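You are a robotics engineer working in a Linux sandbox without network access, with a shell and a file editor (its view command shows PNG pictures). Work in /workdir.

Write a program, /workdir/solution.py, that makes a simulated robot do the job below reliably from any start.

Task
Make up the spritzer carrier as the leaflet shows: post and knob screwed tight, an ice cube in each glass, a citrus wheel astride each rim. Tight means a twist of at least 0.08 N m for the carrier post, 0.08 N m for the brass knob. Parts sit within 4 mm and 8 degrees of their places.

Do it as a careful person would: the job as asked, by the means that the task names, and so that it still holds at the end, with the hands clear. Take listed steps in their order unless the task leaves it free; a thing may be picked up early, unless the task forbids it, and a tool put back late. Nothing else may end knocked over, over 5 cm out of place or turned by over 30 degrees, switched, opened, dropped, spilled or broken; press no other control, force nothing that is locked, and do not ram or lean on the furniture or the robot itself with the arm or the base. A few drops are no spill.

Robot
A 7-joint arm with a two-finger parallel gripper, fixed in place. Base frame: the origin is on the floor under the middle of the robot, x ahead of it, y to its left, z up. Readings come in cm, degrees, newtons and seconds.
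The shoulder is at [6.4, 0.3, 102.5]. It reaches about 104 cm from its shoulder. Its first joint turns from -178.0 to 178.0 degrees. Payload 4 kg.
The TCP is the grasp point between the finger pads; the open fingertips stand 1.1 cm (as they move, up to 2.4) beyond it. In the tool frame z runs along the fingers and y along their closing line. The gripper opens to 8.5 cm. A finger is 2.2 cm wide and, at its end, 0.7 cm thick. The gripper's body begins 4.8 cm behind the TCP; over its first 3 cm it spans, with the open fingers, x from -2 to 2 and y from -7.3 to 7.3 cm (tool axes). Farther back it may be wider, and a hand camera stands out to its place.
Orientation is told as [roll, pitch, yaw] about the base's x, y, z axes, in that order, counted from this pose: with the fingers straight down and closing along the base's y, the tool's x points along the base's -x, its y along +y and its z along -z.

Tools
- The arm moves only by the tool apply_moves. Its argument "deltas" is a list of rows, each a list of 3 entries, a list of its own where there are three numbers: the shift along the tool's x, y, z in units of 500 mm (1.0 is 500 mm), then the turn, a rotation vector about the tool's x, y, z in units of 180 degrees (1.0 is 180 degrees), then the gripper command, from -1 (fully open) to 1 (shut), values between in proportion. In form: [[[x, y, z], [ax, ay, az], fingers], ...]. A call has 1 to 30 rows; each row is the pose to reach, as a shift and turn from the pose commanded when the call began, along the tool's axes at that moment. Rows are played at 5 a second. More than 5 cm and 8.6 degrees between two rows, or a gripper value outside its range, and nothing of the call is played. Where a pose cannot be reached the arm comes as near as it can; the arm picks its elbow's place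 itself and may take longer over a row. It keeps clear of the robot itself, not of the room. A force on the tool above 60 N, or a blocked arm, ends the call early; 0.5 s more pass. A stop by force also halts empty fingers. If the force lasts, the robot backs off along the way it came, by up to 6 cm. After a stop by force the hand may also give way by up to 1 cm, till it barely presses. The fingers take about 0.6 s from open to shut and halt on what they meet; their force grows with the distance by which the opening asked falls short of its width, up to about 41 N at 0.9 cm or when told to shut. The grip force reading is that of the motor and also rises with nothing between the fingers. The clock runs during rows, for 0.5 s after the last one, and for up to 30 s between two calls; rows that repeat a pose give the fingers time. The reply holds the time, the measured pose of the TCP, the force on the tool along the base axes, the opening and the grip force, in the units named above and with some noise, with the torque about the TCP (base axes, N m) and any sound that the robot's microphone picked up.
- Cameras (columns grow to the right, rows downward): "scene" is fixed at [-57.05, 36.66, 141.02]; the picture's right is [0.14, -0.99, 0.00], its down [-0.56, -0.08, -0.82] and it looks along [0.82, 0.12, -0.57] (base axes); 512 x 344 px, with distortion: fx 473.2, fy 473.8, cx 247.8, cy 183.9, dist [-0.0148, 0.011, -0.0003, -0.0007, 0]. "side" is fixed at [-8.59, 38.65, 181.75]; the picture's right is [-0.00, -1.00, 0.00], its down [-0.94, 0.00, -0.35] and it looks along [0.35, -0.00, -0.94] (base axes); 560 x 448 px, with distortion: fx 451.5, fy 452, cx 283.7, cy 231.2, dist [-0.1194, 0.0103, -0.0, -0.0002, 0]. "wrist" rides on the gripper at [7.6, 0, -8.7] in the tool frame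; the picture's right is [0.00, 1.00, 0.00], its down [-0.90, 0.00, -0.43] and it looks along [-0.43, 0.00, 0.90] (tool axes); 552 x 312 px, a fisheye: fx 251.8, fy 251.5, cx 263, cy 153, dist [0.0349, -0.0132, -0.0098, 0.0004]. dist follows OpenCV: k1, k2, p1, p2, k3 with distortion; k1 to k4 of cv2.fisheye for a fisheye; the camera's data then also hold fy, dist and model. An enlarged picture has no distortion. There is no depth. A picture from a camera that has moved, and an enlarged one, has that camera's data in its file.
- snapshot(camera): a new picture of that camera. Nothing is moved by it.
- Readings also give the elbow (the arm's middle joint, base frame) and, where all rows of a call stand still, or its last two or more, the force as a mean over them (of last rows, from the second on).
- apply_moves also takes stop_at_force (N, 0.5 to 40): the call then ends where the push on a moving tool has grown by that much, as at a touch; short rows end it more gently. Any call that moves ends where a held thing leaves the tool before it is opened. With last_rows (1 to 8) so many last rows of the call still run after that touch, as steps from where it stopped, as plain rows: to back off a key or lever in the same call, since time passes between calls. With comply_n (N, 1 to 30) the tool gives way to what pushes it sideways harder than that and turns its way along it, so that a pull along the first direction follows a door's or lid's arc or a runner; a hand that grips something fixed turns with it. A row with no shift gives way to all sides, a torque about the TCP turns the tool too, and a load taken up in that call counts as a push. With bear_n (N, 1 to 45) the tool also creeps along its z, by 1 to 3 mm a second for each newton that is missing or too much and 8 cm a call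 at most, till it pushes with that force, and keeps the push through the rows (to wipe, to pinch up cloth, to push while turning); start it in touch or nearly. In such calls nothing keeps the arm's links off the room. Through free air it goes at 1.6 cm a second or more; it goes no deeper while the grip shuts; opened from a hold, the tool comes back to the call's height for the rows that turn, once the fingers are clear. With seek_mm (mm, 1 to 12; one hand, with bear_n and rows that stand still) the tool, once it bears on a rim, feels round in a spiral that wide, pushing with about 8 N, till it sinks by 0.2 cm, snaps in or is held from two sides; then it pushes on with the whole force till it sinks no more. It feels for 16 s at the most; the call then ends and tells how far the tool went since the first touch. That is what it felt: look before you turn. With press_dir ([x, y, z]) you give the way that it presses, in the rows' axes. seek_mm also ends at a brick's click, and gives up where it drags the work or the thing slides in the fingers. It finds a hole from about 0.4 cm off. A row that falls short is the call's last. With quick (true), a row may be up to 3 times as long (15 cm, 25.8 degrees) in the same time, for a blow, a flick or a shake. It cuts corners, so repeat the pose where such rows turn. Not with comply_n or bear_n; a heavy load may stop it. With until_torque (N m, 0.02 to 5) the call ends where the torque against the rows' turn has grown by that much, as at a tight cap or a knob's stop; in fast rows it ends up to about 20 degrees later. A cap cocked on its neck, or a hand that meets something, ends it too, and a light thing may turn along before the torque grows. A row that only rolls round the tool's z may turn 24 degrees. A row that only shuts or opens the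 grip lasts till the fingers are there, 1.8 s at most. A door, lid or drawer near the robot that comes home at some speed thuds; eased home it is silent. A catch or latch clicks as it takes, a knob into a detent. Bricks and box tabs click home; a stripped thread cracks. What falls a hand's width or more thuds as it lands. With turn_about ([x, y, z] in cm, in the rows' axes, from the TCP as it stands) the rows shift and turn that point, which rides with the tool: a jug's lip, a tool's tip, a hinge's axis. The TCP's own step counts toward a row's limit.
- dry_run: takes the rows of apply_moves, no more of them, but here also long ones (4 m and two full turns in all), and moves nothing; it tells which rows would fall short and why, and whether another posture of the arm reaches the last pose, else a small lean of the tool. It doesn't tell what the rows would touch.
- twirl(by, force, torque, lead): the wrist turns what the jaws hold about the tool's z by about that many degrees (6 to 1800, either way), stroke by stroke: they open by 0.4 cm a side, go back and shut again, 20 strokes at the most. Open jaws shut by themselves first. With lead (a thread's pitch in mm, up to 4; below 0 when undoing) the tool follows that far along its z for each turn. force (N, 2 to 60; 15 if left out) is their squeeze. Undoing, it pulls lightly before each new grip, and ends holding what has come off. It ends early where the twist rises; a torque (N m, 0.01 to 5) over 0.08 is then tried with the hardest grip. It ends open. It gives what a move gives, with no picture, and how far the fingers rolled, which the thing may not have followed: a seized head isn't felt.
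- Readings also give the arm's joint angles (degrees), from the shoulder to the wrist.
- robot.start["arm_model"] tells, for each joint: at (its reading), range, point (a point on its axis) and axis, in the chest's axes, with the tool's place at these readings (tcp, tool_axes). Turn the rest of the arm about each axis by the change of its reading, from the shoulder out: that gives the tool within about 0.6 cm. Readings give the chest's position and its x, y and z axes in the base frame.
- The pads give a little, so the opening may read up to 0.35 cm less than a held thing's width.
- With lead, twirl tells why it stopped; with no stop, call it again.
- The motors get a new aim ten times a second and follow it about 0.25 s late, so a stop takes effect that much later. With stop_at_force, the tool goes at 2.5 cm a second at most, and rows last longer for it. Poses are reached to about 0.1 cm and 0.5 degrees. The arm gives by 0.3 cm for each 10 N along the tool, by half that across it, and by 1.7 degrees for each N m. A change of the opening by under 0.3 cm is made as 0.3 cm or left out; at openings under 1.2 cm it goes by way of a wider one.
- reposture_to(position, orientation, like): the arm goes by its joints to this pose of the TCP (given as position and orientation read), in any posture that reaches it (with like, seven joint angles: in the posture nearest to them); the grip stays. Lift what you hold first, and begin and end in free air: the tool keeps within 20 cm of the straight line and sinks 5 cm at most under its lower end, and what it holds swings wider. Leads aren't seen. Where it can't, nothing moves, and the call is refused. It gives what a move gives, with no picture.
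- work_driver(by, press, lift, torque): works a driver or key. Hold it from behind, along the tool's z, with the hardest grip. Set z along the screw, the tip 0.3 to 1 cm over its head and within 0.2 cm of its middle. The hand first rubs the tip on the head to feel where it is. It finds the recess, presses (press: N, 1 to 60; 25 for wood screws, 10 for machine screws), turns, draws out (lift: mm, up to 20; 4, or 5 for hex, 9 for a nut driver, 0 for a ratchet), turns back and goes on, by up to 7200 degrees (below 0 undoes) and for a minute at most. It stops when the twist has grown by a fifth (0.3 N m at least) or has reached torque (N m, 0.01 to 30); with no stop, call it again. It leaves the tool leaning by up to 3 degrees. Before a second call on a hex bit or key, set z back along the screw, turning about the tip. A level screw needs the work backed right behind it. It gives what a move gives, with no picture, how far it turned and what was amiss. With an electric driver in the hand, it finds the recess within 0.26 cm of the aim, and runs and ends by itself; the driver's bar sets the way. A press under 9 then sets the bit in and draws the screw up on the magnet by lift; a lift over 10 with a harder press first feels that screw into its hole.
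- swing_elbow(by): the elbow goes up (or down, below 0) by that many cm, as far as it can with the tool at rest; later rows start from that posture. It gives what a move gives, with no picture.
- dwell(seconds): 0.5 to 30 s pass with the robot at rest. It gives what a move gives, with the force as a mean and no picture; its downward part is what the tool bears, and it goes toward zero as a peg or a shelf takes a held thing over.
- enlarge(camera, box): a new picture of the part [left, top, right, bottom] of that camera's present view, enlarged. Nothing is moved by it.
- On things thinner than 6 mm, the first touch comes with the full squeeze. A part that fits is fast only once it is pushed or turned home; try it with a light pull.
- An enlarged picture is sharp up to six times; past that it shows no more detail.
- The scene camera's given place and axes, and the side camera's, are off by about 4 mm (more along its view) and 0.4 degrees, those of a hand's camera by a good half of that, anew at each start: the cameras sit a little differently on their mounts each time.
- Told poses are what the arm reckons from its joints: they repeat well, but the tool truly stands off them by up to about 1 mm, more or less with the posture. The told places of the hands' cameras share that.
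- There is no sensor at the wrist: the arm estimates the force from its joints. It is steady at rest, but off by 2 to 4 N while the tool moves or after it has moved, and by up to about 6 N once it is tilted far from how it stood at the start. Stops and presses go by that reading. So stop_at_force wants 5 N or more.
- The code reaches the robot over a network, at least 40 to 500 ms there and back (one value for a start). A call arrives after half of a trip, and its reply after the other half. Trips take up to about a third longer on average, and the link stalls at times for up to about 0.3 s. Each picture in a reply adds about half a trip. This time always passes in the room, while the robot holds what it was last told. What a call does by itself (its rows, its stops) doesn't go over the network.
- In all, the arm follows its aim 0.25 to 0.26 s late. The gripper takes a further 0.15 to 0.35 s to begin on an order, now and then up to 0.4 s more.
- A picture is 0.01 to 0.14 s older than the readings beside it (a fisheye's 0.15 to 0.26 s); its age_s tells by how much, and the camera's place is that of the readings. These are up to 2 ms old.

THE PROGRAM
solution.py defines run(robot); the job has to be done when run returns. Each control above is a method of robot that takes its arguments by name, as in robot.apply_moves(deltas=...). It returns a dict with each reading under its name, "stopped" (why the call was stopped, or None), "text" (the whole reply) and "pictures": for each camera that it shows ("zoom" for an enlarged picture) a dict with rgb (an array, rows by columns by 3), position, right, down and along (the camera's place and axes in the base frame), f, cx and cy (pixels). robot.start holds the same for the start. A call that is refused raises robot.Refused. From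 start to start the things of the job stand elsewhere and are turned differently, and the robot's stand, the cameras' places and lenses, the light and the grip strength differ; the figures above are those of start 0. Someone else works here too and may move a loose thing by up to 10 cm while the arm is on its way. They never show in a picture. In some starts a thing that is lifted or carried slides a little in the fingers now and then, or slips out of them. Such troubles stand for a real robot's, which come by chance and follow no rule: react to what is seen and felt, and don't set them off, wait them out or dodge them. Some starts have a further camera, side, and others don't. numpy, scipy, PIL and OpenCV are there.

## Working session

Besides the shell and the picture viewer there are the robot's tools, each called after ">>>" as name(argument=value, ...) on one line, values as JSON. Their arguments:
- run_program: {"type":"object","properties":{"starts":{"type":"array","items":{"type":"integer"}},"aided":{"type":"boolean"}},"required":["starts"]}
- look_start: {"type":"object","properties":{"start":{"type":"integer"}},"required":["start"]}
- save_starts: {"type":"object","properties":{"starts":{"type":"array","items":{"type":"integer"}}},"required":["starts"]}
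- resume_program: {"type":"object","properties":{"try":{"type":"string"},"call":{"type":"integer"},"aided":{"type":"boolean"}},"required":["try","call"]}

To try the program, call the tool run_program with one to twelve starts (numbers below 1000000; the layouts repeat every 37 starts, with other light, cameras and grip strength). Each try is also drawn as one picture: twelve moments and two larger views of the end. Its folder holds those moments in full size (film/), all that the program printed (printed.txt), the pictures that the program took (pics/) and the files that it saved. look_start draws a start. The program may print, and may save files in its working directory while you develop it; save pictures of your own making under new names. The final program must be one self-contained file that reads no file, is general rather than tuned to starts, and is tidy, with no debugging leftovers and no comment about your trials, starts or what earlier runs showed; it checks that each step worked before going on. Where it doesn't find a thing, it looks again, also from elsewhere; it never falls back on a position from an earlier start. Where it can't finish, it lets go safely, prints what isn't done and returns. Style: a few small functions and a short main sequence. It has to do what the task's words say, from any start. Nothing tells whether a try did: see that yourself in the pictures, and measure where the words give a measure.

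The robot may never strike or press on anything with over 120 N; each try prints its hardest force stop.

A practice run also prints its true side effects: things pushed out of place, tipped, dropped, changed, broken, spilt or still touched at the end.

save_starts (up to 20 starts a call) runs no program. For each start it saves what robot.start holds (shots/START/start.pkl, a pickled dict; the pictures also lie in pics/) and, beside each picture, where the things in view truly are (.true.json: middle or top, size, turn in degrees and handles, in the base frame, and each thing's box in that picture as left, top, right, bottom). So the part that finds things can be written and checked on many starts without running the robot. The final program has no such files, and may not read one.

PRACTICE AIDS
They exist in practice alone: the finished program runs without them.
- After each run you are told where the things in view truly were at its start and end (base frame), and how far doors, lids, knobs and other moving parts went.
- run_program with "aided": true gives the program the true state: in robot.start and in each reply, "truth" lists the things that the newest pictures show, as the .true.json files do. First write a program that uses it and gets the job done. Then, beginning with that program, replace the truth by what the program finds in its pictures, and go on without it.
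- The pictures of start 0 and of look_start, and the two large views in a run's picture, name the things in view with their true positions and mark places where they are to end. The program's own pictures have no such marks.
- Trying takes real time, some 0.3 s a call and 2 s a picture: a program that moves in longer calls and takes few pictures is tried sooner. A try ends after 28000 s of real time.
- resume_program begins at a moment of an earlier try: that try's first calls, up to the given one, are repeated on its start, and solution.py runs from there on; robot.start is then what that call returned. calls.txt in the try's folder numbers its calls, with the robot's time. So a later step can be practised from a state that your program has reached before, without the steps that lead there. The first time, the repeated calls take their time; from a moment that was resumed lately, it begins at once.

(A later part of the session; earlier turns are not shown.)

```bash
cd /workdir && cat runs/078_start149/log.txt | cut -c1-220 | head -150; cat tmp/dev.py
```

```text
survey 
 #1 repostu   t 6.2 r1 [28.16, 29.64, 110.0] F [-0.2, 0.3, -2.6] gap 8.51 0.0 q55,4,2,91,0,79,0 
 #2 apply_m 2  t 7.2 r2 [28.15, 29.66, 110.0] F [-0.1, 0.3, -2.7] gap 8.51 0.1 q55,4,2,91,0,79,0 
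 #3 pic0 [115, 0, 408, 249]
 #4 apply_m 7  t 9.4 r3 [42.81, 15.72, 109.99] F [-1.7, 0.0, 0.1] gap 8.51 0.0 q35,10,16,85,-3,83,3 
 #5 pic1 [115, 0, 408, 249]
 #6 apply_m 7  t 11.5 r4 [63.05, 24.46, 110.03] F [-1.9, -2.4, -1.0] gap 8.51 0.1 q30,28,14,62,-8,69,5 
 #7 pic2 [115, 0, 408, 249]
 #8 apply_m 7  t 13.6 r6 [49.64, 44.05, 109.97] F [-0.6, -3.1, -2.0] gap 8.51 0.1 q48,28,6,62,-3,69,2 
 #9 pic3 [115, 0, 408, 249]
 #10 apply_m 7  t 15.8 r7 [29.93, 57.16, 109.98] F [-0.3, -2.5, -0.9] gap 8.51 0.0 q66,28,-1,62,0,69,0 
 #11 pic4 [115, 0, 408, 249]
 #12 apply_m 7  t 18.1 r8 [6.86, 61.94, 109.94] F [0.4, -0.5, -0.7] gap 8.51 0.2 q85,28,-7,62,4,69,-2 
 #13 pic5 [115, 0, 408, 249]
 #14 apply_m 7  t 20.2 r9 [10.79, 39.68, 110.01] F [-0.9, -2.2, -1.6] gap 8.51 0.0 q77,10,-7,85,1,82,-1 
 #15 pic6 [115, 0, 408, 249]
 search ['carrier'] 2.8 42,55:0.69 49,46:0.28 34,65:0.16
 search ['leaflet'] 0.0 57,59:0.76 52,86:0.47 65,51:0.45 49,69:0.34 40,79:0.23 70,64:0.21 66,78:0.11 44,35:0.07
 #16 apply_m 25  t 26.8 r13 [40.81, 52.66, 96.89] F [-2.1, -0.3, -0.3] gap 8.51 0.1 q64,61,26,20,-14,108,-134 
 #17 pic7 [136, 33, 360, 257]
 #18 apply_m 12  t 29.9 r14 [44.41, 54.46, 96.81] F [-0.6, -1.9, -1.0] gap 8.51 0.1 q66,50,18,43,-4,81,-60 
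 #19 pic8 [146, 29, 378, 261]
 #20 apply_m 15  t 33.7 r16 [42.62, 56.75, 96.87] F [-1.3, -1.3, -1.4] gap 8.51 0.0 q51,47,-7,50,0,71,27 
 #21 pic9 [147, 30, 378, 261]
 #22 apply_m 15  t 37.4 r17 [40.39, 54.95, 96.91] F [-0.5, 0.4, 0.0] gap 8.51 0.0 q49,61,-23,21,9,103,113 
 #23 pic10 [147, 30, 378, 261]
 search ['post'] 1.5 19,64:0.89 93,23:0.38 82,74:0.33 62,43:0.30 27,-8:0.23 12,74:0.22 35,78:0.16 12,74:0.16
 search ['cube'] 1.9 47,23:0.94 51,27:0.94 55,22:0.89 51,18:0.84 0,24:0.47 -3,23:0.43 -6,24:0.30 80,2:0.26
 search ['wheel'] 3.6 62,40:0.73 58,44:0.72 66,37:0.72 70,34:0.70 20,65:0.42 17,64:0.30 93,21:0.29 33,76:0.25
 search ['knob'] 2.2 34,77:0.75 18,65:0.27 59,44:0.25 71,33:0.21 92,21:0.21 67,37:0.20 77,70:0.20 62,41:0.20
 search ['glass'] 8.5 23,45:0.95 24,61:0.94 22,79:0.92 11,59:0.87 64,58:0.36 -2,26:0.30 67,56:0.29 3,26:0.28
-> survey mount [ 0.02 -0.56  0.34 -0.02  0.05  0.08] carrier (42.81 55.00 74.00|38.5 t0.0) post(19.27 63.77 75.54|121.3 t90.5) cube(47.00 22.79 74.50|36.3 t0.0) cube(51.44 26.83 74.50|45.1 t0.0) cube(55.48 22.41 74.50|4
fill ==== post (42.81 55.00 76.80|38.5 t0.0)
 close_on post (19.27 63.77 75.54|121.3 t90.5) cost 4.1 (6.5, 0.5, 1.76, 2.8600000000000003, 90, 0, False, 0, 0)
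  #24 apply_m 9  t 45.5 r28 [15.46, 67.15, 96.55] F [0.3, -1.6, -1.4] gap 8.51 0.1 q80,62,-11,18,10,100,37 
  #25 apply_m 5  t 47.0 r28 [15.85, 69.37, 86.38] F [-0.7, -0.7, -1.3] gap 8.51 0.1 q80,68,-11,24,10,88,36 
  #26 pic11 [152, 3, 374, 226]
  -> sight 0.95 [ 15.73  69.8   75.38] 
  #27 apply_m 2  t 48.7 r29 [15.95, 69.41, 84.83] F [0.2, -0.3, -1.3] gap 2.92 0.1 q79,68,-11,27,10,85,36 
  #28 apply_m 16 {'stop_at_force': 6} t 52.5 r31 [16.0, 69.36, 77.24] F [0.3, -1.8, 0.6] gap 2.92 0.1 q79,71,-11,33,11,75,35 
  #29 apply_m 5  t 54.5 r31 [16.0, 69.38, 77.27] F [-0.1, -1.5, 0.7] gap 1.79 26.1 q79,71,-11,33,11,75,35 
 #30 apply_m 7  t 56.5 r32 [16.01, 69.41, 81.54] F [-1.7, 0.0, -5.4] gap 1.79 25.6 q79,69,-11,30,10,80,36 
 set_aside 
  #31 apply_m 16  t 60.3 r35 [36.93, 36.41, 90.29] F [0.2, -0.2, -1.6] gap 1.79 26.1 q35,32,-22,92,14,57,97 
  #32 apply_m 5  t 61.9 r36 [36.97, 36.45, 81.31] F [-1.5, -1.4, -0.8] gap 1.79 25.7 q37,40,-19,97,19,44,93 
  #33 pic12 [135, 44, 393, 302]
  -> measure_held q0.96,0.96,0.96,0.86 [ 36.44  36.69  79.47] vs plan [ 0.11  0.04 -0.09  0.1  -1.01  0.16] 
  #34 apply_m 15 {'stop_at_force': 6} t 65.7 r39 [37.12, 36.44, 77.26] F [-0.7, -0.6, 2.1] gap 1.79 25.7 q37,45,-18,99,21,39,92 
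  #35 apply_m 5  t 67.5 r40 [37.1, 36.4, 77.12] F [-1.6, 0.4, 0.3] gap 2.88 0.0 q37,45,-18,99,21,39,92 
  #36 apply_m 7  t 69.5 r40 [37.06, 36.39, 86.15] F [0.1, 0.0, -1.1] gap 2.88 0.2 q35,36,-21,95,16,51,96 
 close_on post (43.18 34.25 75.50|159.9 t91.0) cost 2.4 (6.5, 0.5, 1.76, 2.8600000000000003, -60, 0, True, 0, 0)
  #37 apply_m 30  t 77.2 r43 [32.17, 37.91, 96.72] F [0.1, -2.9, -1.3] gap 8.51 0.1 q89,27,21,95,21,62,-87 
  #38 apply_m 3  t 78.3 r44 [31.79, 38.44, 97.03] F [0.8, -2.1, -2.5] gap 8.51 0.1 q93,27,25,96,22,60,-101 
  #39 apply_m 6  t 80.1 r45 [31.76, 38.41, 84.72] F [-0.7, -1.5, -0.5] gap 8.51 0.0 q93,39,26,104,21,42,-109 
  #40 pic13 [148, 31, 376, 259]
  -> sight 0.97 [ 36.5   36.31  75.42] 
  #41 apply_m 2  t 81.8 r46 [32.39, 37.79, 83.47] F [-0.8, -1.0, -1.6] gap 2.83 0.1 q92,40,26,106,22,40,-109 
  #42 apply_m 16 {'stop_at_force': 6} t 85.6 r47 [36.04, 36.46, 77.05] F [-2.0, -1.9, 0.6] gap 2.83 0.1 q88,48,27,107,22,28,-109 
  #43 apply_m 5  t 87.6 r48 [36.03, 36.45, 77.05] F [-1.8, -2.7, 0.4] gap 1.77 25.5 q88,48,27,107,22,28,-109 
 #44 apply_m 7  t 89.6 r49 [36.05, 36.47, 81.38] F [0.4, -2.4, -3.4] gap 1.77 26.5 q88,43,27,107,22,34,-106 
 put 
  line_up 
   #45 apply_m 28  t 95.9 r53 [42.72, 53.38, 107.51] F [-1.2, -0.2, -2.6] gap 1.77 26.0 q43,25,10,97,-83,47,-70 
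   #46 apply_m 9  t 98.3 r55 [42.75, 53.39, 88.87] F [-0.5, -2.3, -1.0] gap 1.77 25.9 q40,45,6,106,-109,50,-32 
   #47 pic14 [104, 0, 404, 300]
   -> track_carrier q0.94 (42.81 55.00 74.00|38.5 t0.0)
   #48 pic15 [113, 11, 413, 311]
   -> measure_held q0.59,0.51,0.41,0.43 [ 42.76  55.15  88.48] vs plan [-0.06  0.04  0.08 -0.02 -0.55  0.04] 
   #49 apply_m 4  t 100.1 r57 [42.78, 53.21, 86.02] F [-1.8, -1.3, -2.2] gap 1.77 25.5 q40,48,6,106,-112,51,-28 
  #50 apply_m 9 {'stop_at_force': 6} t 102.6 r59 [42.76, 53.2, 84.57] F [-1.9, -2.7, 2.5] gap 1.77 25.3 q40,50,6,106,-113,51,-26 
  -> lower 0.33
  #51 apply_m 5  t 105.0 r60 [42.77, 53.19, 84.58] F [-1.0, -1.3, -0.4] gap 4.6 0.2 q40,50,6,106,-113,51,-26 
  #52 apply_m 7  t 107.0 r60 [42.79, 53.2, 93.37] F [-1.3, -1.7, -2.9] gap 4.6 0.1 q39,39,5,105,-103,47,-40 
 #53 apply_m 30  t 113.6 r62 [42.09, 57.12, 96.44] F [-0.5, -0.7, -1.7] gap 8.49 0.0 q57,47,9,51,-16,72,31 
 #54 apply_m 2  t 114.6 r63 [42.99, 57.0, 96.9] F [-1.2, -1.2, -2.0] gap 8.51 0.1 q58,47,10,49,-14,74,34 
 #55 pic16 [147, 30, 378, 261]
 -> track_carrier q0.70,0.97 (42.93 55.20 74.00|38.5 t0.0)
 -> judge post True False q0.68  off [-0.    0.01  0.19  0.    0.    0.  ] 
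 screw 
  #56 apply_m 10  t 117.4 r64 [42.91, 55.2, 97.63] F [-0.4, -0.6, 0.0] gap 4.6 0.1 q56,56,3,28,-2,95,80 
  #57 apply_m 3  t 118.6 r64 [42.91, 55.21, 94.89] F [-1.4, -1.8, -1.6] gap 4.6 0.0 q57,56,5,33,-4,90,81 
  #58 apply_m 13 {'stop_at_force': 6} t 121.7 r65 [42.93, 55.22, 88.85] F [-0.5, -1.3, 0.3] gap 4.6 0.1 q57,57,4,42,-4,80,81 
  #59 twirl  {'by': 720, 'force': 30, 'torque': 0.2, 'lead': 1.25} t 172.2 r92 [42.83, 55.2, 88.57] F [-0.4, -1.4, -0.2] gap 3.89 0.1 q61,57,16,44,-14,79,-93 ['fingers rolled: 720.0', 'strokes: 5']
  #60 apply_m 27  t 178.2 r95 [42.8, 55.16, 88.57] F [-1.2, -1.1, -2.0] gap 3.89 0.1 q50,58,-17,42,15,80,73 
  #61 twirl  {'by': 720, 'force': 30, 'torque': 0.2, 'lead': 1.25} t 210.6 r113 [42.82, 55.21, 88.43] F [-0.1, -0.3, -0.8] gap 3.89 0.1 q57,57,5,43,-4,79,-55 ['fingers rolled: 352.0', 'strokes: 4', 'stopped: the twist at
  #62 apply_m 7  t 212.6 r115 [42.87, 55.15, 97.4] F [-0.1, -2.4, -0.8] gap 3.89 0.0 q57,56,5,28,-4,94,-55 
 #63 apply_m 14  t 216.0 r116 [43.19, 57.19, 96.9] F [-0.1, -1.7, -2.2] gap 8.51 0.2 q49,48,-12,48,4,72,25 
 #64 pic17 [147, 31, 378, 262]
 -> track_carrier q0.97 (42.88 55.25 74.00|38.4 t0.0)
 -> judge post True True q0.77  off [ 0.    0.01 -0.08  0.    0.   -0.  ] 
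fill ==== knob (42.88 55.25 89.30|38.4 t0.0)
 close_on knob (33.86 77.17 74.00|0.0 t0.0) cost 4.7 (2.2, 0.7, 3.74, 4.8, 20, 1.6666666666666667, False, 0, 0)
  #65 apply_m 6  t 219.3 r118 [32.98, 73.6, 97.02] F [-0.8, -1.4, -1.7] gap 8.51 0.0 q67,60,-7,24,5,75,4 
  #66 apply_m 6  t 221.9 r119 [32.82, 73.79, 86.16] F [-1.0, -2.5, -1.1] gap 8.51 0.0 q66,62,-7,40,5,57,3 
  #67 pic18 [203, 74, 326, 198]
  -> sight 0.96 [ 34.05  77.17  76.04] 
  #68 apply_m 2  t 223.0 r121 [33.21, 74.2, 84.7] F [-1.4, -1.5, -2.4] gap 4.83 0.1 q66,64,-7,39,5,56,3 
  #69 apply_m 15 {'stop_at_force': 6} t 226.6 r123 [33.86, 76.64, 77.69] F [-0.3, -1.7, -0.1] gap 4.83 0.1 q67,74,-7,29,5,56,4 
  #70 apply_m 5  t 228.6 r123 [33.85, 76.63, 77.72] F [-0.6, -1.5, -0.1] gap 3.8 25.2 q67,74,-7,29,5,56,4 
 #71 apply_m 7  t 230.6 r124 [33.94, 76.68, 82.04] F [0.7, -1.3, -2.3] gap 3.8 26.0 q67,71,-7,26,5,61,4 
 set_aside 
  #72 apply_m 30  t 237.3 r128 [48.69, 39.11, 99.25] F [-0.1, 0.6, -2.5] gap 3.8 25.5 q57,51,21,41,0,100,-120 
  #73 apply_m 1  t 238.1 r129 [48.68, 39.15, 99.25] F [-0.2, -0.3, -1.8] gap 3.8 25.9 q57,51,21,41,0,100,-119 
  #74 apply_m 8  t 240.3 r130 [48.67, 39.16, 81.78] F [-0.2, -2.1, -1.1] gap 3.8 25.5 q59,58,20,58,-1,75,-124 
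  #75 pic19 [214, 152, 311, 249]
  -> measure_held q0.67,0.72,0.76,0.82 [ 48.73  38.78  79.95] vs plan [-0.2   0.02  0.13 -0.14 -0.62 -0.01] 
  #76 apply_m 14 {'stop_at_force': 6} t 243.9 r133 [48.78, 39.04, 77.75] F [-0.5, -1.6, 0.6] gap 3.8 25.8 q59,62,20,59,-1,72,-124 
  #77 apply_m 5  t 245.9 r133 [48.77, 39.05, 77.74] F [-0.8, -1.3, 1.4] gap 4.81 0.0 q59,62,20,59,-1,72,-124 
  #78 apply_m 7  t 247.9 r134 [48.84, 38.95, 86.77] F [0.2, -0.5, -1.4] gap 4.81 0.0 q59,55,21,55,0,82,-123 
 close_on knob (48.84 38.57 74.00|-78.0 t0.0) cost 1.2 (2.2, 1.2, 3.74, 5.6, 0, 0, True, 0, 0)
  #79 apply_m 9  t 251.0 r136 [48.85, 38.58, 96.61] F [1.0, -1.6, 0.3] gap 8.49 0.1 q49,40,16,63,-10,77,-112 
  #80 apply_m 6  t 252.8 r137 [48.82, 38.57, 86.26] F [0.3, -1.1, 0.5] gap 8.49 0.0 q49,45,15,73,-12,62,-111 
  #81 pic20 [199, 69, 326, 196]
  -> sight 0.88 [ 48.87  38.5   76.04] 
  #82 apply_m 2  t 253.9 r138 [48.9, 38.48, 84.8] F [-0.1, -2.5, -1.4] gap 5.59 0.0 q49,46,15,74,-12,60,-110 
  #83 apply_m 16 {'stop_at_force': 6} t 257.7 r139 [48.84, 38.57, 77.25] F [-1.2, 0.0, -0.9] gap 5.59 0.1 q49,52,13,77,-14,51,-109 
  #84 apply_m 5  t 259.7 r140 [48.85, 38.57, 77.29] F [-1.4, -0.1, -0.5] gap 3.75 25.9 q49,52,14,77,-14,51,-109 
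 #85 apply_m 7  t 261.7 r141 [48.91, 38.49, 81.57] F [1.0, -2.6, -4.5] gap 3.75 26.0 q49,49,14,75,-13,56,-110 
 put 
  line_up 
   #86 apply_m 30  t 268.5 r144 [44.9, 52.39, 96.52] F [0.7, -1.9, -1.9] gap 3.75 26.2 q48,54,-18,36,14,89,35 
   #87 apply_m 7  t 270.4 r145 [42.93, 55.17, 97.0] F [0.6, -3.5, -1.7] gap 3.75 25.7 q50,57,-23,29,20,94,73 
   #88 pic21 [171, 0, 368, 197]
   -> track_carrier q0.98 (42.88 55.25 74.00|38.4 t0.0)
   #89 pic22 [204, 134, 322, 251]
   -> measure_held q0.85,0.85,0.85,0.10 [ 42.92  55.26  95.75] vs plan [ 0.06  0.06  0.02  0.07  0.25  0.09] 
   #90 apply_m 4  t 272.2 r147 [42.87, 55.2, 94.22] F [0.6, -1.3, -2.3] gap 3.75 25.6 q49,57,-24,34,20,89,73 
  #91 apply_m 6 {'stop_at_force': 6} t 274.3 r148 [42.86, 55.18, 93.41] F [-1.2, -0.2, 1.3] gap 3.75 25.5 q49,57,-23,36,20,88,73 ['stopped in row 6: the force on the tool changed by as much as was asked; the commanded po
  #92 apply_m 2 {'stop_at_force': 6} t 275.3 r149 [42.85, 55.21, 93.41] F [-1.1, -2.9, 5.8] gap 3.75 25.2 q50,58,-23,35,20,88,72 
  -> lower 0.82
  #93 apply_m 24 {'bear_n': 5} t 280.9 r152 [42.82, 55.24, 93.34] F [-2.8, -3.4, 2.3] gap 3.75 25.7 q58,56,7,36,-5,87,-98 
  #94 apply_m 5  t 283.3 r153 [42.81, 55.24, 93.35] F [-0.6, -1.4, -2.0] gap 5.63 0.0 q58,56,7,36,-5,87,-98 
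  #95 apply_m 7  t 285.3 r154 [42.5, 54.52, 102.03] F [-0.9, -0.7, 0.0] gap 5.63 0.1 q57,56,7,20,-5,103,-98 
 #96 apply_m 20  t 289.9 r155 [43.01, 57.4, 96.87] F [-0.2, -0.8, -0.5] gap 8.51 0.1 q48,49,-16,47,7,73,24 
 #97 pic23 [148, 31, 379, 262]
 -> track_carrier q0.89,0.95 (42.86 55.22 74.00|38.4 t0.0)
 -> judge post True True q0.00  off [ 0.   0.   0.4  0.   0.   0. ] 
 -> judge knob True False q0.94  off [-0.01 -0.01  0.67  0.    0.    0.  ] 
 screw 
  #98 apply_m 10  t 292.7 r157 [42.75, 55.28, 98.81] F [-0.3, -0.7, -0.7] gap 5.63 0.0 q52,58,-20,24,17,98,75 
  #99 apply_m 12 {'stop_at_force': 6} t 295.7 r158 [42.81, 55.17, 92.92] F [-0.2, -0.5, -0.9] gap 5.63 0.1 q50,57,-20,37,17,87,73 
  #100 twirl  {'by': 720, 'force': 30, 'torque': 0.2, 'lead': 1.25} t 348.2 r182 [42.89, 55.13, 92.58] F [-1.1, -1.7, -1.9] gap 5.52 0.1 q58,55,9,39,-8,84,-96 ['fingers rolled: 720.0', 'strokes: 5']
  #101 apply_m 27  t 354.1 r184 [42.85, 55.1, 92.59] F [-0.7, 0.2, -1.8] gap 5.52 0.0 q50,57,-21,37,17,86,73 
  #102 twirl  {'by': 720, 'force': 30, 'torque': 0.2, 'lead': 1.25} t 405.8 r208 [42.83, 55.22, 92.34] F [0.7, -1.8, -2.8] gap 5.52 0.0 q58,56,9,38,-7,85,-96 ['fingers rolled: 720.0', 'strokes: 5']
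  #103 apply_m 27  t 411.8 r210 [42.81, 55.2, 92.29] F [1.2, -1.9, -0.4] gap 5.52 0.1 q50,58,-21,37,17,86,73 
  #104 twirl  {'by': 720, 'force': 30, 'torque': 0.2, 'lead': 1.25} t 458.1 r235 [42.91, 55.21, 92.2] F [-0.9, -0.4, -1.0] gap 5.52 0.2 q56,57,0,37,-1,86,-49 ['fingers rolled: 536.0', 'strokes: 5', 'stopped: the twist at
  #105 apply_m 7  t 460.1 r236 [42.6, 54.82, 101.22] F [-0.5, -0.8, -1.3] gap 5.52 0.1 q56,57,1,19,-1,103,-49 
 #106 apply_m 13  t 463.3 r238 [43.07, 57.24, 96.94] F [-0.1, -0.7, -1.3] gap 8.51 0.0 q49,48,-14,47,5,73,24 
 #107 pic24 [148, 30, 379, 261]
 -> track_carrier q0.96 (42.89 55.21 74.00|38.5 t0.0)
# development wrapper: logs calls, fits and truth; appended after the program
import sys,pickle,time,traceback
np.set_printoptions(precision=2,suppress=True,linewidth=200,sign=' ')
T0=time.time(); _run=run; REC=[]; DEPTH=[0]; LAST={}
def P(*a): print(' '*DEPTH[0]+' '.join(str(x) for x in a))
def fmt(p): return '(%.2f %.2f %.2f|%.1f t%.1f)'%(*p[:3,3],bearing(p[:,0]) if abs(p[2,2])>.7 else bearing(p[:,2]),angle_between(p[:3,2],UP))
KNOWN=('time','position','orientation','wrist_force','mean force','torque','finger_gap','grasp_force','joint angles','elbow','chest position','chest axes',"joints allow a turn about the tool's z of")
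class Proxy:
    def __init__(s,r): s._r=r; s.start=r.start; s.Refused=r.Refused; s.n=0
    def __getattr__(s,name):
        f=getattr(s._r,name)
        def call(**kw):
            r=f(**kw); s.n+=1
            if name=='enlarge':
                LAST['truth']=r.get('truth'); P('#%d pic%d'%(s.n,len(REC)),kw['box'])
                z=dict(r['pictures']['zoom']); z['rgb']=cv2.imencode('.png',z['rgb'])[1]
                REC.append(dict(z,tool=JOB.arm.at,gap=JOB.arm.reply['finger_gap'],truth=r.get('truth'),where=[f.name for f in traceback.extract_stack()[:-1] if f.name not in('w','call')][-6:],
                    held=JOB.held and (JOB.held.kind,JOB.in_hand.copy(),tuple(JOB.grasp)),carrier=JOB.scene.carrier and JOB.scene.carrier.pose.copy(),mount=JOB.scene.mount,cast=JOB.scene.cast,filled=[p.filled for p in JOB.scene.places]))
            else:
                extra=[l[:110] for l in r['text'].split('\n') if l.split(':')[0] not in KNOWN and l.strip()]
                P('#%d'%s.n,name[:7],len(kw.get('deltas',[])) or '',{k:v for k,v in kw.items() if k not in('deltas','position','orientation','like')} or '','t',r.get('time'),'r%d'%(time.time()-T0),r.get('position'),'F',r.get('wrist_force'),'gap',r.get('finger_gap'),r.get('grasp_force'),'q'+','.join('%d'%q for q in r.get('joint angles',[])),extra or '')
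            return r
        return call
def logged(owner,name,before=None,after=None):
    f=getattr(owner,name) if owner else globals()[name]
    def w(*a,**k):
        if before: P(name,before(*a,**k))
        DEPTH[0]+=bool(before)
        try: r=f(*a,**k)
        except Trouble as e:
            if not getattr(e,'told',0): P('TROUBLE in',name,e); e.told=1
            raise
        finally: DEPTH[0]-=bool(before)
        if after and (t:=after(r,*a,**k)): P('->',name,t)
        return r
    setattr(owner,name,w) if owner else globals().__setitem__(name,w)
def true_of(kind,xyz):
    ts=[t for t in LAST.get('truth') or [] if kind in t['name'].split()[-1]]
    if not ts: return ''
    t=min(ts,key=lambda t:norm(np.array(t['centre'])-xyz)); return 'TRUE %s y%s t%s z%s'%(t['centre'],t['yaw'],t['tilt'],t['foot_top_z'])
_search=search
def search(*a,**k):
    LAST['quiet']=1
    try: r=_search(*a,**k)
    finally: LAST['quiet']=0
    P('search',[k for k,l in OUTLINES.items() if l is a[0].outlines],a[0].height,' '.join('%.0f,%.0f:%.2f'%(*p[:2,3],q) for p,q in r[:8])); return r
logged(None,'fit',after=lambda r,o,v,p,*a,**k: None if LAST.get('quiet') or 1 else '%s q%.2f moved %s'%(fmt(r[0]),r[1],np.r_[r[0][:3,3]-p[:3,3],difference(p,r[0])[3:]]))
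logged(Scene,'survey',lambda s:'',lambda r,s:'mount %s carrier %s '%(difference(np.eye(4),s.mount),fmt(s.carrier.pose))+' '.join((t.flavour or t.kind)+fmt(t.pose) for t in s.loose+[s.leaflet]))
logged(Scene,'find_strays',lambda s,k,p:k)
logged(Scene,'adopt',after=lambda r,s,t,v:s.area is not None and '%s %s %s %s'%(t.flavour or t.kind,t.middle,fmt(t.pose),true_of(t.kind,t.middle)))
logged(Scene,'sight',after=lambda r,s,t,*a:qs()[-5:]+'%s %s'%(t.middle,true_of(t.kind,t.middle)))
logged(Scene,'track_carrier',after=lambda r,s,*a,**k:qs()+fmt(s.carrier.pose)+true_of('carrier',s.carrier.middle))
logged(Scene,'judge',after=lambda r,s,p,v:'%s %s %s %s off %s %s'%(p.name,p.filled,p.done,qs(),difference(s.target(p),p.seen),true_of(p.kind,Thing(p.kind,s.target(p)).middle)))
OFF={}
logged(Scene,'judge',after=lambda r,s,p,v:OFF.__setitem__((p.kind,p.pocket),difference(s.target(p),p.seen)))
logged(Job,'fill',lambda s,p:'==== %s %s'%(p.name,fmt(s.scene.target(p))))
logged(Job,'close_on',lambda s,t,p:'%s %s cost %.1f %s'%(t.kind,fmt(t.pose),p.cost,tuple(p.grasp or ())))
_fit=fit
def fit(*a,**k):
    r=_fit(*a,**k); LAST['q']=(LAST.get('q',[])+['%.2f'%r[1]])[-4:]; return r
def qs():
    q=LAST.pop('q',[]); return 'q'+','.join(q)+' '
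logged(Job,'measure_held',after=lambda r,s,*a:qs()+'%s vs plan %s %s'%(Thing(s.held.kind,s.arm.at@s.in_hand).middle,difference(np.eye(4),s.in_hand@s.grasp.tool),true_of(s.held.kind,s.arm.at[:3,3])))
logged(Job,'lower',after=lambda r,s,p,sp:'%.2f'%((s.arm.at@s.in_hand)[2,3]-s.scene.target(p)[2,3]))
logged(None,'find_held_ice',after=lambda r,v,f,y:'tilt %.1f '%JOB.ice_tilt+('None' if r is None else str((r-f)[:2,3]))+' '+true_rel(f))
def true_rel(f):
    T=LAST.get('truth')
    if not T: return ''
    g,c=(min((t for t in T if t['name'].split()[-1]==k),key=lambda t:norm(np.array(t['centre'])-f[:3,3]),default=None) for k in('glass','cube'))
    return 'TRUE %s'%(np.array(c['centre'])-g['centre'])[:2] if g and c else 'TRUE ?'
logged(Arm,'seek',lambda s:'')
for n in ('put','set_aside','screw','line_up','recover','make_room','turn_ice','centre_ice','reseat'):
    if hasattr(Job,n): logged(Job,n,lambda *a,**k:'')
_init=Job.__init__
def _i(s,r):
    global JOB; JOB=s; _init(s,r)
Job.__init__=_i
def run(robot):
    out=sys.stdout; sys.stdout=open('log.txt','w',buffering=1); t=time.time(); msg=''
    try: _run(Proxy(robot))
    except Exception: traceback.print_exc(file=sys.stdout); msg=traceback.format_exc().strip().split('\n')[-1]
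    pickle.dump(REC,open('rec.pkl','wb')); print('real',time.time()-t); sys.stdout=out
    tr=[];cur=''
    for l in open('log.txt'):
        if '====' in l: cur=l.split('====')[1].split('(')[0].strip()
        if l.strip() in('turn_ice','centre_ice','reseat','seek','make_room'): tr.append(l.strip())
        if 'TROUBLE' in l: tr.append(cur+':'+l.strip()[11:60])
    print(sum(p.done for p in JOB.scene.places),'done',int(time.time()-t),'s',msg,tr,' '.join('%s %.2f/%.0f'%(k[0][0],norm(o[:2]),wrap(o[5],90)) for k,o in sorted(OFF.items()) if k[0] in('cube','wheel')))
```

```bash
cd /workdir && cat src/d_plan.py src/e_arm.py
```

```text
# ---------------------------------------------------------------- reach and clearance

class Kinematics:
    """The arm in its elbow-up posture."""
    LOW = np.array([-100, 0, -1, 16, -150, 18, -162])
    HIGH = np.array([110, 120, 1, 140, 150, 113, 162])

    def __init__(self, start):
        points = np.array(start["arm_model"]["point"])
        self.shoulder = np.array(start["chest position"]) + [points[0, 0], points[0, 1], points[1, 2]]
        self.upper, self.fore = norm(points[3] - points[1]), norm(points[5] - points[3])
        self.hand = norm(start["arm_model"]["tcp"] - points[5])

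    def wrist(self, pose):
        return pose[:3, 3] - self.hand * pose[:3, 2] - self.shoulder

    def joints(self, pose):
        wrist = self.wrist(pose)
        span = np.clip(norm(wrist), 15, self.upper + self.fore - 1e-3)
        q1, q2 = bearing(wrist), angle_between(wrist, UP) - corner(self.upper, span, self.fore)
        q4 = 180 - corner(self.upper, self.fore, span)
        m = (turn("z", q1) @ turn("y", q2 + q4)).T[:3, :3] @ pose[:3, :3]
        return np.array([q1, q2, 0, q4, -bearing(m[:, 2]), angle_between(m[:, 2], UP), -bearing([m[2, 0], -m[2, 1]])])

    def forearm(self, q):
        return (shift(*self.shoulder) @ turn("z", q[0]) @ turn("y", q[1]) @ shift(z=self.upper)
                @ turn("y", q[3]) @ shift(z=self.fore))

    def pose(self, q):
        return self.forearm(q) @ turn("z", -q[4]) @ turn("y", q[5]) @ turn("z", 180 - q[6]) @ shift(z=self.hand)

    def strain(self, pose):
        """Zero for an easy posture, more near a joint's limit, infinite beyond it."""
        q = self.joints(pose)
        room = np.delete(np.minimum(q - self.LOW, self.HIGH - q), 2)
        return np.inf if room.min() < 0 else (np.maximum(1 - room / [10, 12, 8, 20, 8, 25], 0) ** 2).sum()

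    def lifted(self, pose, height):
        """The pose raised, and drawn in toward the robot as far as the arm's length demands."""
        pose = raised(pose, height)
        wrist = self.wrist(pose)
        reach = np.sqrt(max((self.upper + self.fore - 1.0) ** 2 - wrist[2] ** 2, 0))
        return shift(*(min(reach - norm(wrist[:2]), 0) * heading(bearing(wrist)))) @ pose

    def column(self, pose, height):
        """The pose and those above it, a row apart; the hand leans away where a joint is at its end."""
        above = [self.lifted(pose, h) for h in np.linspace(0, height, max(int(height / 2.5 + 1.9), 1))[1:]]
        low, high = np.minimum(self.LOW, self.joints(pose)), np.maximum(self.HIGH, self.joints(pose))
        return [pose] + [self.pose(np.clip(self.joints(p), low, high)) for p in above]

    def between(self, start, goal):
        """Poses from start to goal along a straight line in the joints, each a row apart."""
        a, b = self.joints(start), self.joints(goal)
        fine = [self.pose(a + (b - a) * t) for t in np.linspace(0, 1, 9)]
        steps = abs(np.array([difference(p, q) for p, q in zip(fine, fine[1:])]))
        count = int(8 * max(norm(steps[:, :3], axis=1).max() / 4, norm(steps[:, 3:], axis=1).max() / 7)) + 1
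        return [self.pose(a + (b - a) * k / count) for k in range(1, count)] + [goal]


@cache
def hand_boxes(gap):
    """The hand's half at y > 0 as boxes (x, y and z ranges) in the tool frame."""
    y, z = gap / 2, finger_tip(gap)
    link = np.linspace((y + 3.1, z - 4.6), (6.1 + 0.08 * gap, -5.8 - 0.28 * gap), 4)
    return np.array([[(-1.1, 1.1), (y, y + 0.7), (z - 3.8, z)],
                     [(-0.8, 0.8), (y, y + 1.3), (z - 3.8, z - 0.7)],
                     [(-2.0, 2.0), (y, y + 2.0), (-8.3, z - 3.7)],
                     *([(-1.4, 1.4), (y, out), (low - 1.4, low)] for out, low in link),
                     [(-2.0, 2.0), (-4.0, 4.0), (-10.0, -6.0)],
                     [(-5.6, -3.3), (-1.8, 1.8), (-12.0, -8.2)],
                     [(3.5, 9.8), (-1.6, 1.6), (-12.3, -8.3)],
                     [(3.5, 7.7), (-4.6, 4.6), (-17.5, -13.5)]])


def box_distance(points, boxes):
    beyond = abs(points[:, None] - boxes.mean(axis=2)) - np.ptp(boxes, axis=2) / 2
    return (norm(np.maximum(beyond, 0), axis=2) + np.minimum(beyond.max(axis=2), 0)).min(initial=np.inf)


def rod_distance(points, radius, low, high):
    beyond = np.c_[np.hypot(points[:, 0], points[:, 1]) - radius, np.maximum(low - points[:, 2], points[:, 2] - high)]
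    return (norm(np.maximum(beyond, 0), axis=1) + np.minimum(beyond.max(axis=1), 0)).min(initial=np.inf)


def skin(parts, spacing):
    """Points spread over the surface of a shape."""
    points = []
    for part in parts:
        for triangle in part[ConvexHull(part).simplices]:
            n = int(norm(triangle - np.roll(triangle, 1, axis=0), axis=1).max() / spacing) + 1
            points.append(np.array([(i, j, n - i - j) for i in range(n + 1) for j in range(n + 1 - i)]) / n @ triangle)
    points = np.vstack(points)
    return points[np.unique(np.round(points / spacing), axis=0, return_index=True)[1]]


SKINS = {kind: skin(parts, {"leaflet": 2.0, "carrier": 1.2, "dish": 1.2}.get(kind, 0.7))
         for kind, parts in SHAPES.items()}


class Space:
    """What stands on the table, as the arm has to keep clear of it."""

    def __init__(self, kinematics, things):
        self.arm = kinematics
        self.points = np.vstack([apply(thing.pose, SKINS[thing.kind]) for thing in things])
        self.tree = KDTree(self.points)

    def clearance(self, pose, gap, load=None):
        """The least distance of hand, forearm and load (points in the tool frame) from the things."""
        points = apply(inv(pose), self.points)
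        tall = self.points[self.points[:, 2] > TABLE + 12]
        least = min(rod_distance(points, 3.75, -14, -8.3), rod_distance(points, 4.7, -self.arm.hand - 5, -14),
                    rod_distance(apply(inv(self.arm.forearm(self.arm.joints(pose))), tall), 6.5, -self.arm.fore, 5))
        points = points[norm(points - [0, 0, -4], axis=1) < 21]
        if load is not None:
            least = min(least, self.tree.query(apply(pose, load), distance_upper_bound=4)[0].min() - 0.5)
        points[:, 1] = abs(points[:, 1])
        return min(least, box_distance(points, hand_boxes(gap)))

    def cost(self, poses, gap, load=None):
        """How ill the hand fits at these poses, of which the first is the lowest; infinite where it doesn't."""
        strain = max(self.arm.strain(pose) for pose in poses)
        if strain == np.inf or lowest(poses[0], gap) < TABLE + 0.15:
            return np.inf
        least = min(self.clearance(pose, gap, load if k > 1 else None) for k, pose in enumerate(poses))
        return np.inf if least < 0.25 else strain + 2 * max(1 / least - 0.4, 0)

    def route(self, start, goal, gap, load=None):
        """The poses that lead up and over the things, and those that lead down again. A load is carried low."""
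        routes = []
        for level in (10.5, 13, 16.5) * (load is not None) + (21.5, 26, 31):
            up, down = (self.arm.column(pose, TABLE + level - lowest(pose, gap, load)) for pose in (start, goal))
            over = self.arm.between(up[-1], down[-1])
            room = min(min(self.clearance(pose, gap, load), lowest(pose, gap, load) - TABLE - 7) for pose in over)
            routes.append((room, up[1:] + over, down[-2::-1]))
            if room > 2.5:
                break
        room, over, down = max(routes, key=lambda route: route[0])
        if room < 0.8:
            raise Trouble("no clear way for the arm")
        return over, down


def lowest(pose, gap, load=None):
    corners = np.vstack([box(*ranges) for ranges in hand_boxes(gap)])
    points = [corners, corners * [1, -1, 1], rings((4.7, -14), (4.7, -36), n=12)] + ([] if load is None else [load])
    return apply(pose, np.vstack(points))[:, 2].min()


# ---------------------------------------------------------------- grasps

class Grasp(namedtuple("Grasp", "height bite width loose lean cost final twist roll", defaults=(0, 0, True, 0, 0))):
    """A way to hold a thing: where on its axis, how far the finger tips reach past that, its width there,
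    the opening that frees it, the fingers' lean against its axis, their twist about it and their own roll.
    Only a final grasp puts a thing into its place; the others set it up or bring it within reach."""

    @property
    def tool(self):
        """The tool's pose in the thing's frame."""
        axes = hand(self.twist, self.lean) @ turn("z", self.roll)
        return shift(z=self.height) @ axes @ shift(z=self.bite - finger_tip(self.width))


def leaning(height, bite, width, loose, leans, **more):
    return [Grasp(height, bite, width, loose, lean, min(abs(lean) / 12, 3), **more) for lean in leans]


def across_flat_wheel(lean):
    """The fingers span the wheel, with their lower corners just off the table and a little past the hub."""
    sin, cos = abs(np.sin(np.radians(lean))), np.cos(np.radians(lean))
    bite = (0.2 - 1.1 * cos) / sin
    return Grasp(bite * cos - 0.8 * sin, bite, 4.76, 5.8, lean, 3, False, 90)


FROM_ABOVE = {"post": Grasp(11.0, 1.7, 2.54, 4.6), "knob": Grasp(2.2, 1.2, 3.74, 5.6)}
GRASPS = {
    "post": [Grasp(height, bite, width, width + 1.1, lean * sign, cost, final=sign < 0)
             for height, bite, width, cost, leans in ((6.5, 0.5, 1.76, 0, (50, 60, 42, 70, 80, 90)),
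                                                      (10.8, 0.5, 2.54, 1, (50, 70, 90)), (4.2, 0.5, 1.76, 1, (70, 90)),
                                                      (6.5, 0.25, 1.76, 2, (90,)))
             for lean in leans for sign in (1, -1)] + [FROM_ABOVE["post"]],
    "knob": [FROM_ABOVE["knob"]] + leaning(2.2, 0.7, 3.74, 4.8, (10, 20, 30, 40, 55, 70, -40, -55, -70), final=False),
    "glass": leaning(6.7, 1.7, 5.8, 7.6, (0, 5, 10, 20, 30, 40))
             + leaning(5.8, 1.0, 5.8, 7.0, (55, 70, 88, -55, -70, -88), final=False),
    "cube": leaning(2.35, 0.45, 2.8, 4.2, (0, 5, -5, 10, -10, 16)),
    "wheel": leaning(1.6, 0.6, 0.8, 2.6, (0, 5, 10, -8, 16, -16, 22))
             + leaning(1.2, 0.5, 0.8, 2.6, (55, -55), final=False)
             + [across_flat_wheel(lean) for lean in (50, -50, 62, -62, 74, -74)]
             + [Grasp(0, 0.2, 4.76, 5.8, lean, 5, False, 90, roll) for lean in (90, -90) for roll in range(0, 360, 20)],
}
# A lean brings the camera over the held glass's mouth.
LOOKING_IN = [Grasp(6.7, 1.7, 5.8, 7.6, lean, cost) for lean, cost in ((15, 0), (20, 0.5), (10, 1), (5, 4), (0, 5))]
SYMMETRY = {"carrier": 90, "post": 10, "knob": 15, "glass": 15, "cube": 90, "wheel": 180}
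STAND_OFF, DETOUR_COST, GOOD_ENOUGH = 9.0, 1.0, 4.0
Plan = namedtuple("Plan", "cost grasp source target")
NO_PLAN = Plan(np.inf, None, None, None)


def cheaper(*plans):
    return min(plans, key=lambda plan: plan.cost)


def best_spin(space, kind, pose, grasp, picking=False):
    """Of the thing's turns about its axis that make no difference, the one that suits the grasp best."""
    load = apply(inv(grasp.tool), SKINS[kind])
    best = np.inf, None
    for spin in range(0, 360, SYMMETRY[kind]):
        spun = pose @ turn("z", spin)
        tool = spun @ grasp.tool
        slant = (angle_between(tool[:3, 2], -UP) / 45) ** 2 + 3 * abs(tool[2, 1])
        if slant + space.arm.strain(tool) < best[0]:
            poses = [tool] + [space.arm.lifted(tool, h) for h in (3, 7, 12, 18)]
            cost = space.cost(poses, grasp.loose, load)
            if picking and slant + cost < best[0]:
                cost = max(cost, space.cost([tool @ shift(z=-d) for d in (2, 5, STAND_OFF)], grasp.loose))
            best = min(best, (slant + cost, spun), key=lambda item: item[0])
    return best


def free_spots(space, kind, area, rest, yaws):
    """Resting poses inside the area's outline that leave room round the thing, handiest first."""
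    grid = level_grid(area.mean(axis=0), 50, 0.0, 2.0).reshape(-1, 3)
    grid = grid[outside(area, grid) < -3]
    plan_view, spots = KDTree(space.points[:, :2]), []
    for point in grid:
        outward = point - space.arm.shoulder
        for yaw in yaws:
            pose = shift(*point[:2], TABLE) @ turn("z", bearing(-outward) + yaw) @ rest
            room = plan_view.query(apply(pose, SKINS[kind][::5])[:, :2])[0].min()
            if room > 1.5:
                spots.append((min(room, 7) - abs(norm(outward[:2]) - 56) / 5 - abs(wrap(yaw)) / 120, pose))
    chosen = []
    for _, pose in sorted(spots, key=lambda spot: -spot[0]):
        if not any(norm(pose[:3, 3] - other[:3, 3]) < 5 and near(pose, other, 5, 25) for other in chosen):
            chosen.append(pose)
            yield pose


def rank_grasps(space, kind, pose, grasps, picking=False):
    """The grasps that fit a thing at this pose, as (cost, grasp, its pose for that grasp), cheapest first."""
    ranked = [(cost + grasp.cost, grasp, spun) for grasp in grasps
              for cost, spun in [best_spin(space, kind, pose, grasp, picking)] if cost < np.inf]
    return sorted(ranked, key=lambda item: item[0])


def plan_leg(space, kind, picks, target):
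    """The cheapest of the ranked picks that also puts the thing down at the target."""
    best = NO_PLAN
    for cost, grasp, source in picks:
        if cost < best.cost:
            more, spun = best_spin(space, kind, target, grasp)
            best = cheaper(best, Plan(cost + more, grasp, source, spun))
    return best


def plan_move(space, kind, source, target, area):
    """The next leg of a thing's way to the target: straight there, or to a spot where it is taken anew."""
    picks = rank_grasps(space, kind, source, GRASPS[kind], picking=True)
    best = plan_leg(space, kind, [pick for pick in picks if pick[1].final], target)
    if not picks or best.cost < (np.inf if kind in ("cube", "wheel") else GOOD_ENOUGH):
        return best
    places = rank_grasps(space, kind, target, [grasp for grasp in GRASPS[kind] if grasp.final])[:5]
    yaws = (0, 35, -35, 70, -70) if kind in ("post", "wheel") else (0,)
    for spot in islice(free_spots(space, kind, area, ON_TABLE[kind][0].rest, yaws), 40 if places else 0):
        rest = DETOUR_COST + min(cost + best_spin(space, kind, spot, grasp, True)[0] for cost, grasp, _ in places)
        if rest + picks[0][0] < best.cost:
            first = plan_leg(space, kind, picks[:5], spot)
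            best = cheaper(best, first._replace(cost=first.cost + rest))
        if best.cost < DETOUR_COST + places[0][0] + picks[0][0] + 2:
            break
    return best


def plan_shift(space, kind, source, area, rest, suits):
    """A plan that lays a thing down, resting as it does now, at a free spot that suits."""
    picks = rank_grasps(space, kind, source, GRASPS[kind], picking=True)[:5]
    yaws = range(0, 360, 45) if rest[2, 2] < 0.9 else (0,)
    for spot in islice(free_spots(space, kind, area, rest, yaws), 24 if picks else 0):
        plan = plan_leg(space, kind, picks, spot)
        if plan.grasp and suits(spot):
            return plan
    return NO_PLAN


def plan_handling(space, glass, grasps, motion):
    """The cheapest grasp on a standing glass that leaves room for a motion, which maps the tool's pose to a path."""
    best = NO_PLAN
    for grasp, spin in product(grasps, range(0, 360, 5)):
        spun = glass @ turn("z", spin)
        tool = spun @ grasp.tool
        if grasp.cost + space.cost([tool], grasp.loose) < best.cost:
            path = [tool, *motion(tool)]
            path += [space.arm.lifted(pose, height) for pose in (tool, path[-1]) for height in (3, 8)]
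            best = cheaper(best, Plan(grasp.cost + space.cost(path, grasp.loose), grasp, spun, spun))
    return best


# ---------------------------------------------------------------- the arm

OPEN, DOWNWARD = 8.5, np.diag([-1.0, 1.0, -1.0])
WIDE_VIEW = (0.21, 0.0, 0.74, 0.8)
FELL_SHORT = "the arm fell short"


class Arm(Kinematics):
    """Moves the tool and takes pictures. The load is the skin of what it holds, in the tool frame."""

    def __init__(self, robot):
        super().__init__(robot.start)
        self.robot, self.gap, self.load = robot, OPEN, None
        self.note(robot.start)
        self.lens = robot.start["pictures"]["wrist"]
        self.camera = inv(self.at) @ camera_pose(self.lens)

    def note(self, reply, aim=None):
        """Keep the measured pose, and the commanded one that the next rows count from."""
        self.reply, self.at = reply, shift(*reply["position"])
        self.at[:3, :3] = Rotation.from_euler("xyz", reply["orientation"], degrees=True).as_matrix() @ DOWNWARD
        reached = aim is not None and not reply.get("stopped") and near(aim, self.at, 0.3, 1.0)
        self.aim = aim @ nudge(0.3 * difference(aim, self.at)) if reached else self.at

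    def play(self, poses, stride=4.5, **options):
        """Run through the poses in rows of at most the stride; returns why the motion was stopped, or None."""
        poses = [row for a, b in zip([self.aim] + poses, poses) for row in straight(a, b, stride)]
        for first in range(0, len(poses), 30):
            part = poses[first:first + 30]
            steps = [difference(self.aim, pose) for pose in part]
            fingers = float(np.clip(1 - 2 * self.gap / OPEN, -1, 1))
            rows = [[(step[:3] / 50).tolist(), (step[3:] / 180).tolist(), fingers] for step in steps]
            self.note(self.robot.apply_moves(deltas=rows, **options), part[-1])
            if "left the tool" in (self.reply["stopped"] or ""):
                raise Trouble("the thing has slipped from the fingers")
            if self.reply["stopped"] or not near(self.at, part[-1], 2.0, 5.0):
                return self.reply["stopped"] or FELL_SHORT

    def follow(self, poses, stride=4.5):
        """Move through free air and make sure of arriving."""
        stopped = self.play(poses + poses[-1:], stride)
        if stopped or not near(self.at, poses[-1], 0.35, 1.5):
            raise Trouble(stopped or FELL_SHORT)

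    def move(self, goal, stride=3.0):
        self.follow([goal], stride)

    def feel(self, goal, stride=0.5):
        """Move toward the goal till something is touched; returns how far short of it the tool stands."""
        for _ in range(3):
            before = self.at
            if not self.play([goal], stride, stop_at_force=6) or near(before, self.at, 0.3, 5):
                break
        return norm(self.at[:3, 3] - goal[:3, 3])

    def seek(self):
        """Press down and feel round for a hole."""
        self.play([self.aim] * 3, bear_n=8, seek_mm=6, press_dir=(-self.aim[2, :3]).tolist())

    def reposture(self, goal):
        """Go to the goal by the joints, ending in the elbow-up posture."""
        if self.at[2, 3] < TABLE + 21:
            raise Trouble("the hand is too low to swing round")
        angles = Rotation.from_matrix(goal[:3, :3] @ DOWNWARD).as_euler("xyz", degrees=True)
        self.note(self.robot.reposture_to(position=goal[:3, 3].tolist(), orientation=angles.tolist(),
                                          like=self.joints(goal).tolist()), goal)

    def raise_elbow(self):
        """Undo the elbow's drift to the side, with the tool at rest."""
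        if abs(self.reply["joint angles"][2]) > 40:
            self.note(self.robot.swing_elbow(by=30), self.aim)

    def cross(self, goal, space):
        """Go up and over the things till above the goal; returns the poses that lead down to it."""
        for _ in range(3):
            over, down = space.route(self.aim, goal, self.gap, self.load)
            stopped = self.play(over + over[-1:])
            if stopped not in (None, FELL_SHORT):
                break
            self.raise_elbow()
            if not stopped:
                return down
        raise Trouble(stopped)

    def travel(self, goal, space):
        if near(self.aim, goal, 3, 8):
            self.move(goal, 1.0)
        elif down := self.cross(goal, space):
            self.follow(down)

    def twirl(self):
        """Screw the thing between the fingers on by two turns; tells whether it has become tight."""
        self.note(self.robot.twirl(by=720, force=30, torque=0.2, lead=1.25))
        self.gap = self.reply["finger_gap"]
        return "rose to the torque" in (self.reply["stopped"] or "")

    def grip(self, gap):
        self.gap = gap
        self.play([self.aim] * 5)

    def pinch(self, gap):
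        """Shut the fingers on a thing, and go on shutting if they rebound from their first touch."""
        try:
            self.grip(gap)
        except Trouble:
            self.grip(gap)

    def picture(self, points=None):
        """An enlarged picture round the points, or a wide one of all that the fingers leave in view."""
        size = np.array(self.lens["rgb"].shape[1::-1])
        low, high = size * WIDE_VIEW[:2], size * WIDE_VIEW[2:]
        if points is not None:
            rays = apply(inv(self.at @ self.camera), points)
            aside = norm(rays[:, :2], axis=1, keepdims=True) + 1e-9
            pixels = self.lens["f"] * np.arctan2(aside, rays[:, 2:]) * rays[:, :2] / aside
            middle = (pixels.min(axis=0) + pixels.max(axis=0)) / 2 + [self.lens["cx"], self.lens["cy"]]
            half = np.clip(np.ptp(pixels, axis=0).max() / 2 + 10, 40, size[1] / 2 - 6)
            middle = np.clip(middle, half, size - half)
            low, high = middle - half, middle + half
        picture = self.robot.enlarge(camera="wrist", box=[int(v) for v in (*low, *high)])["pictures"]["zoom"]
        return dict(picture, fingers=[apply(self.at, part) for part in finger_shape(self.reply["finger_gap"])])
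```

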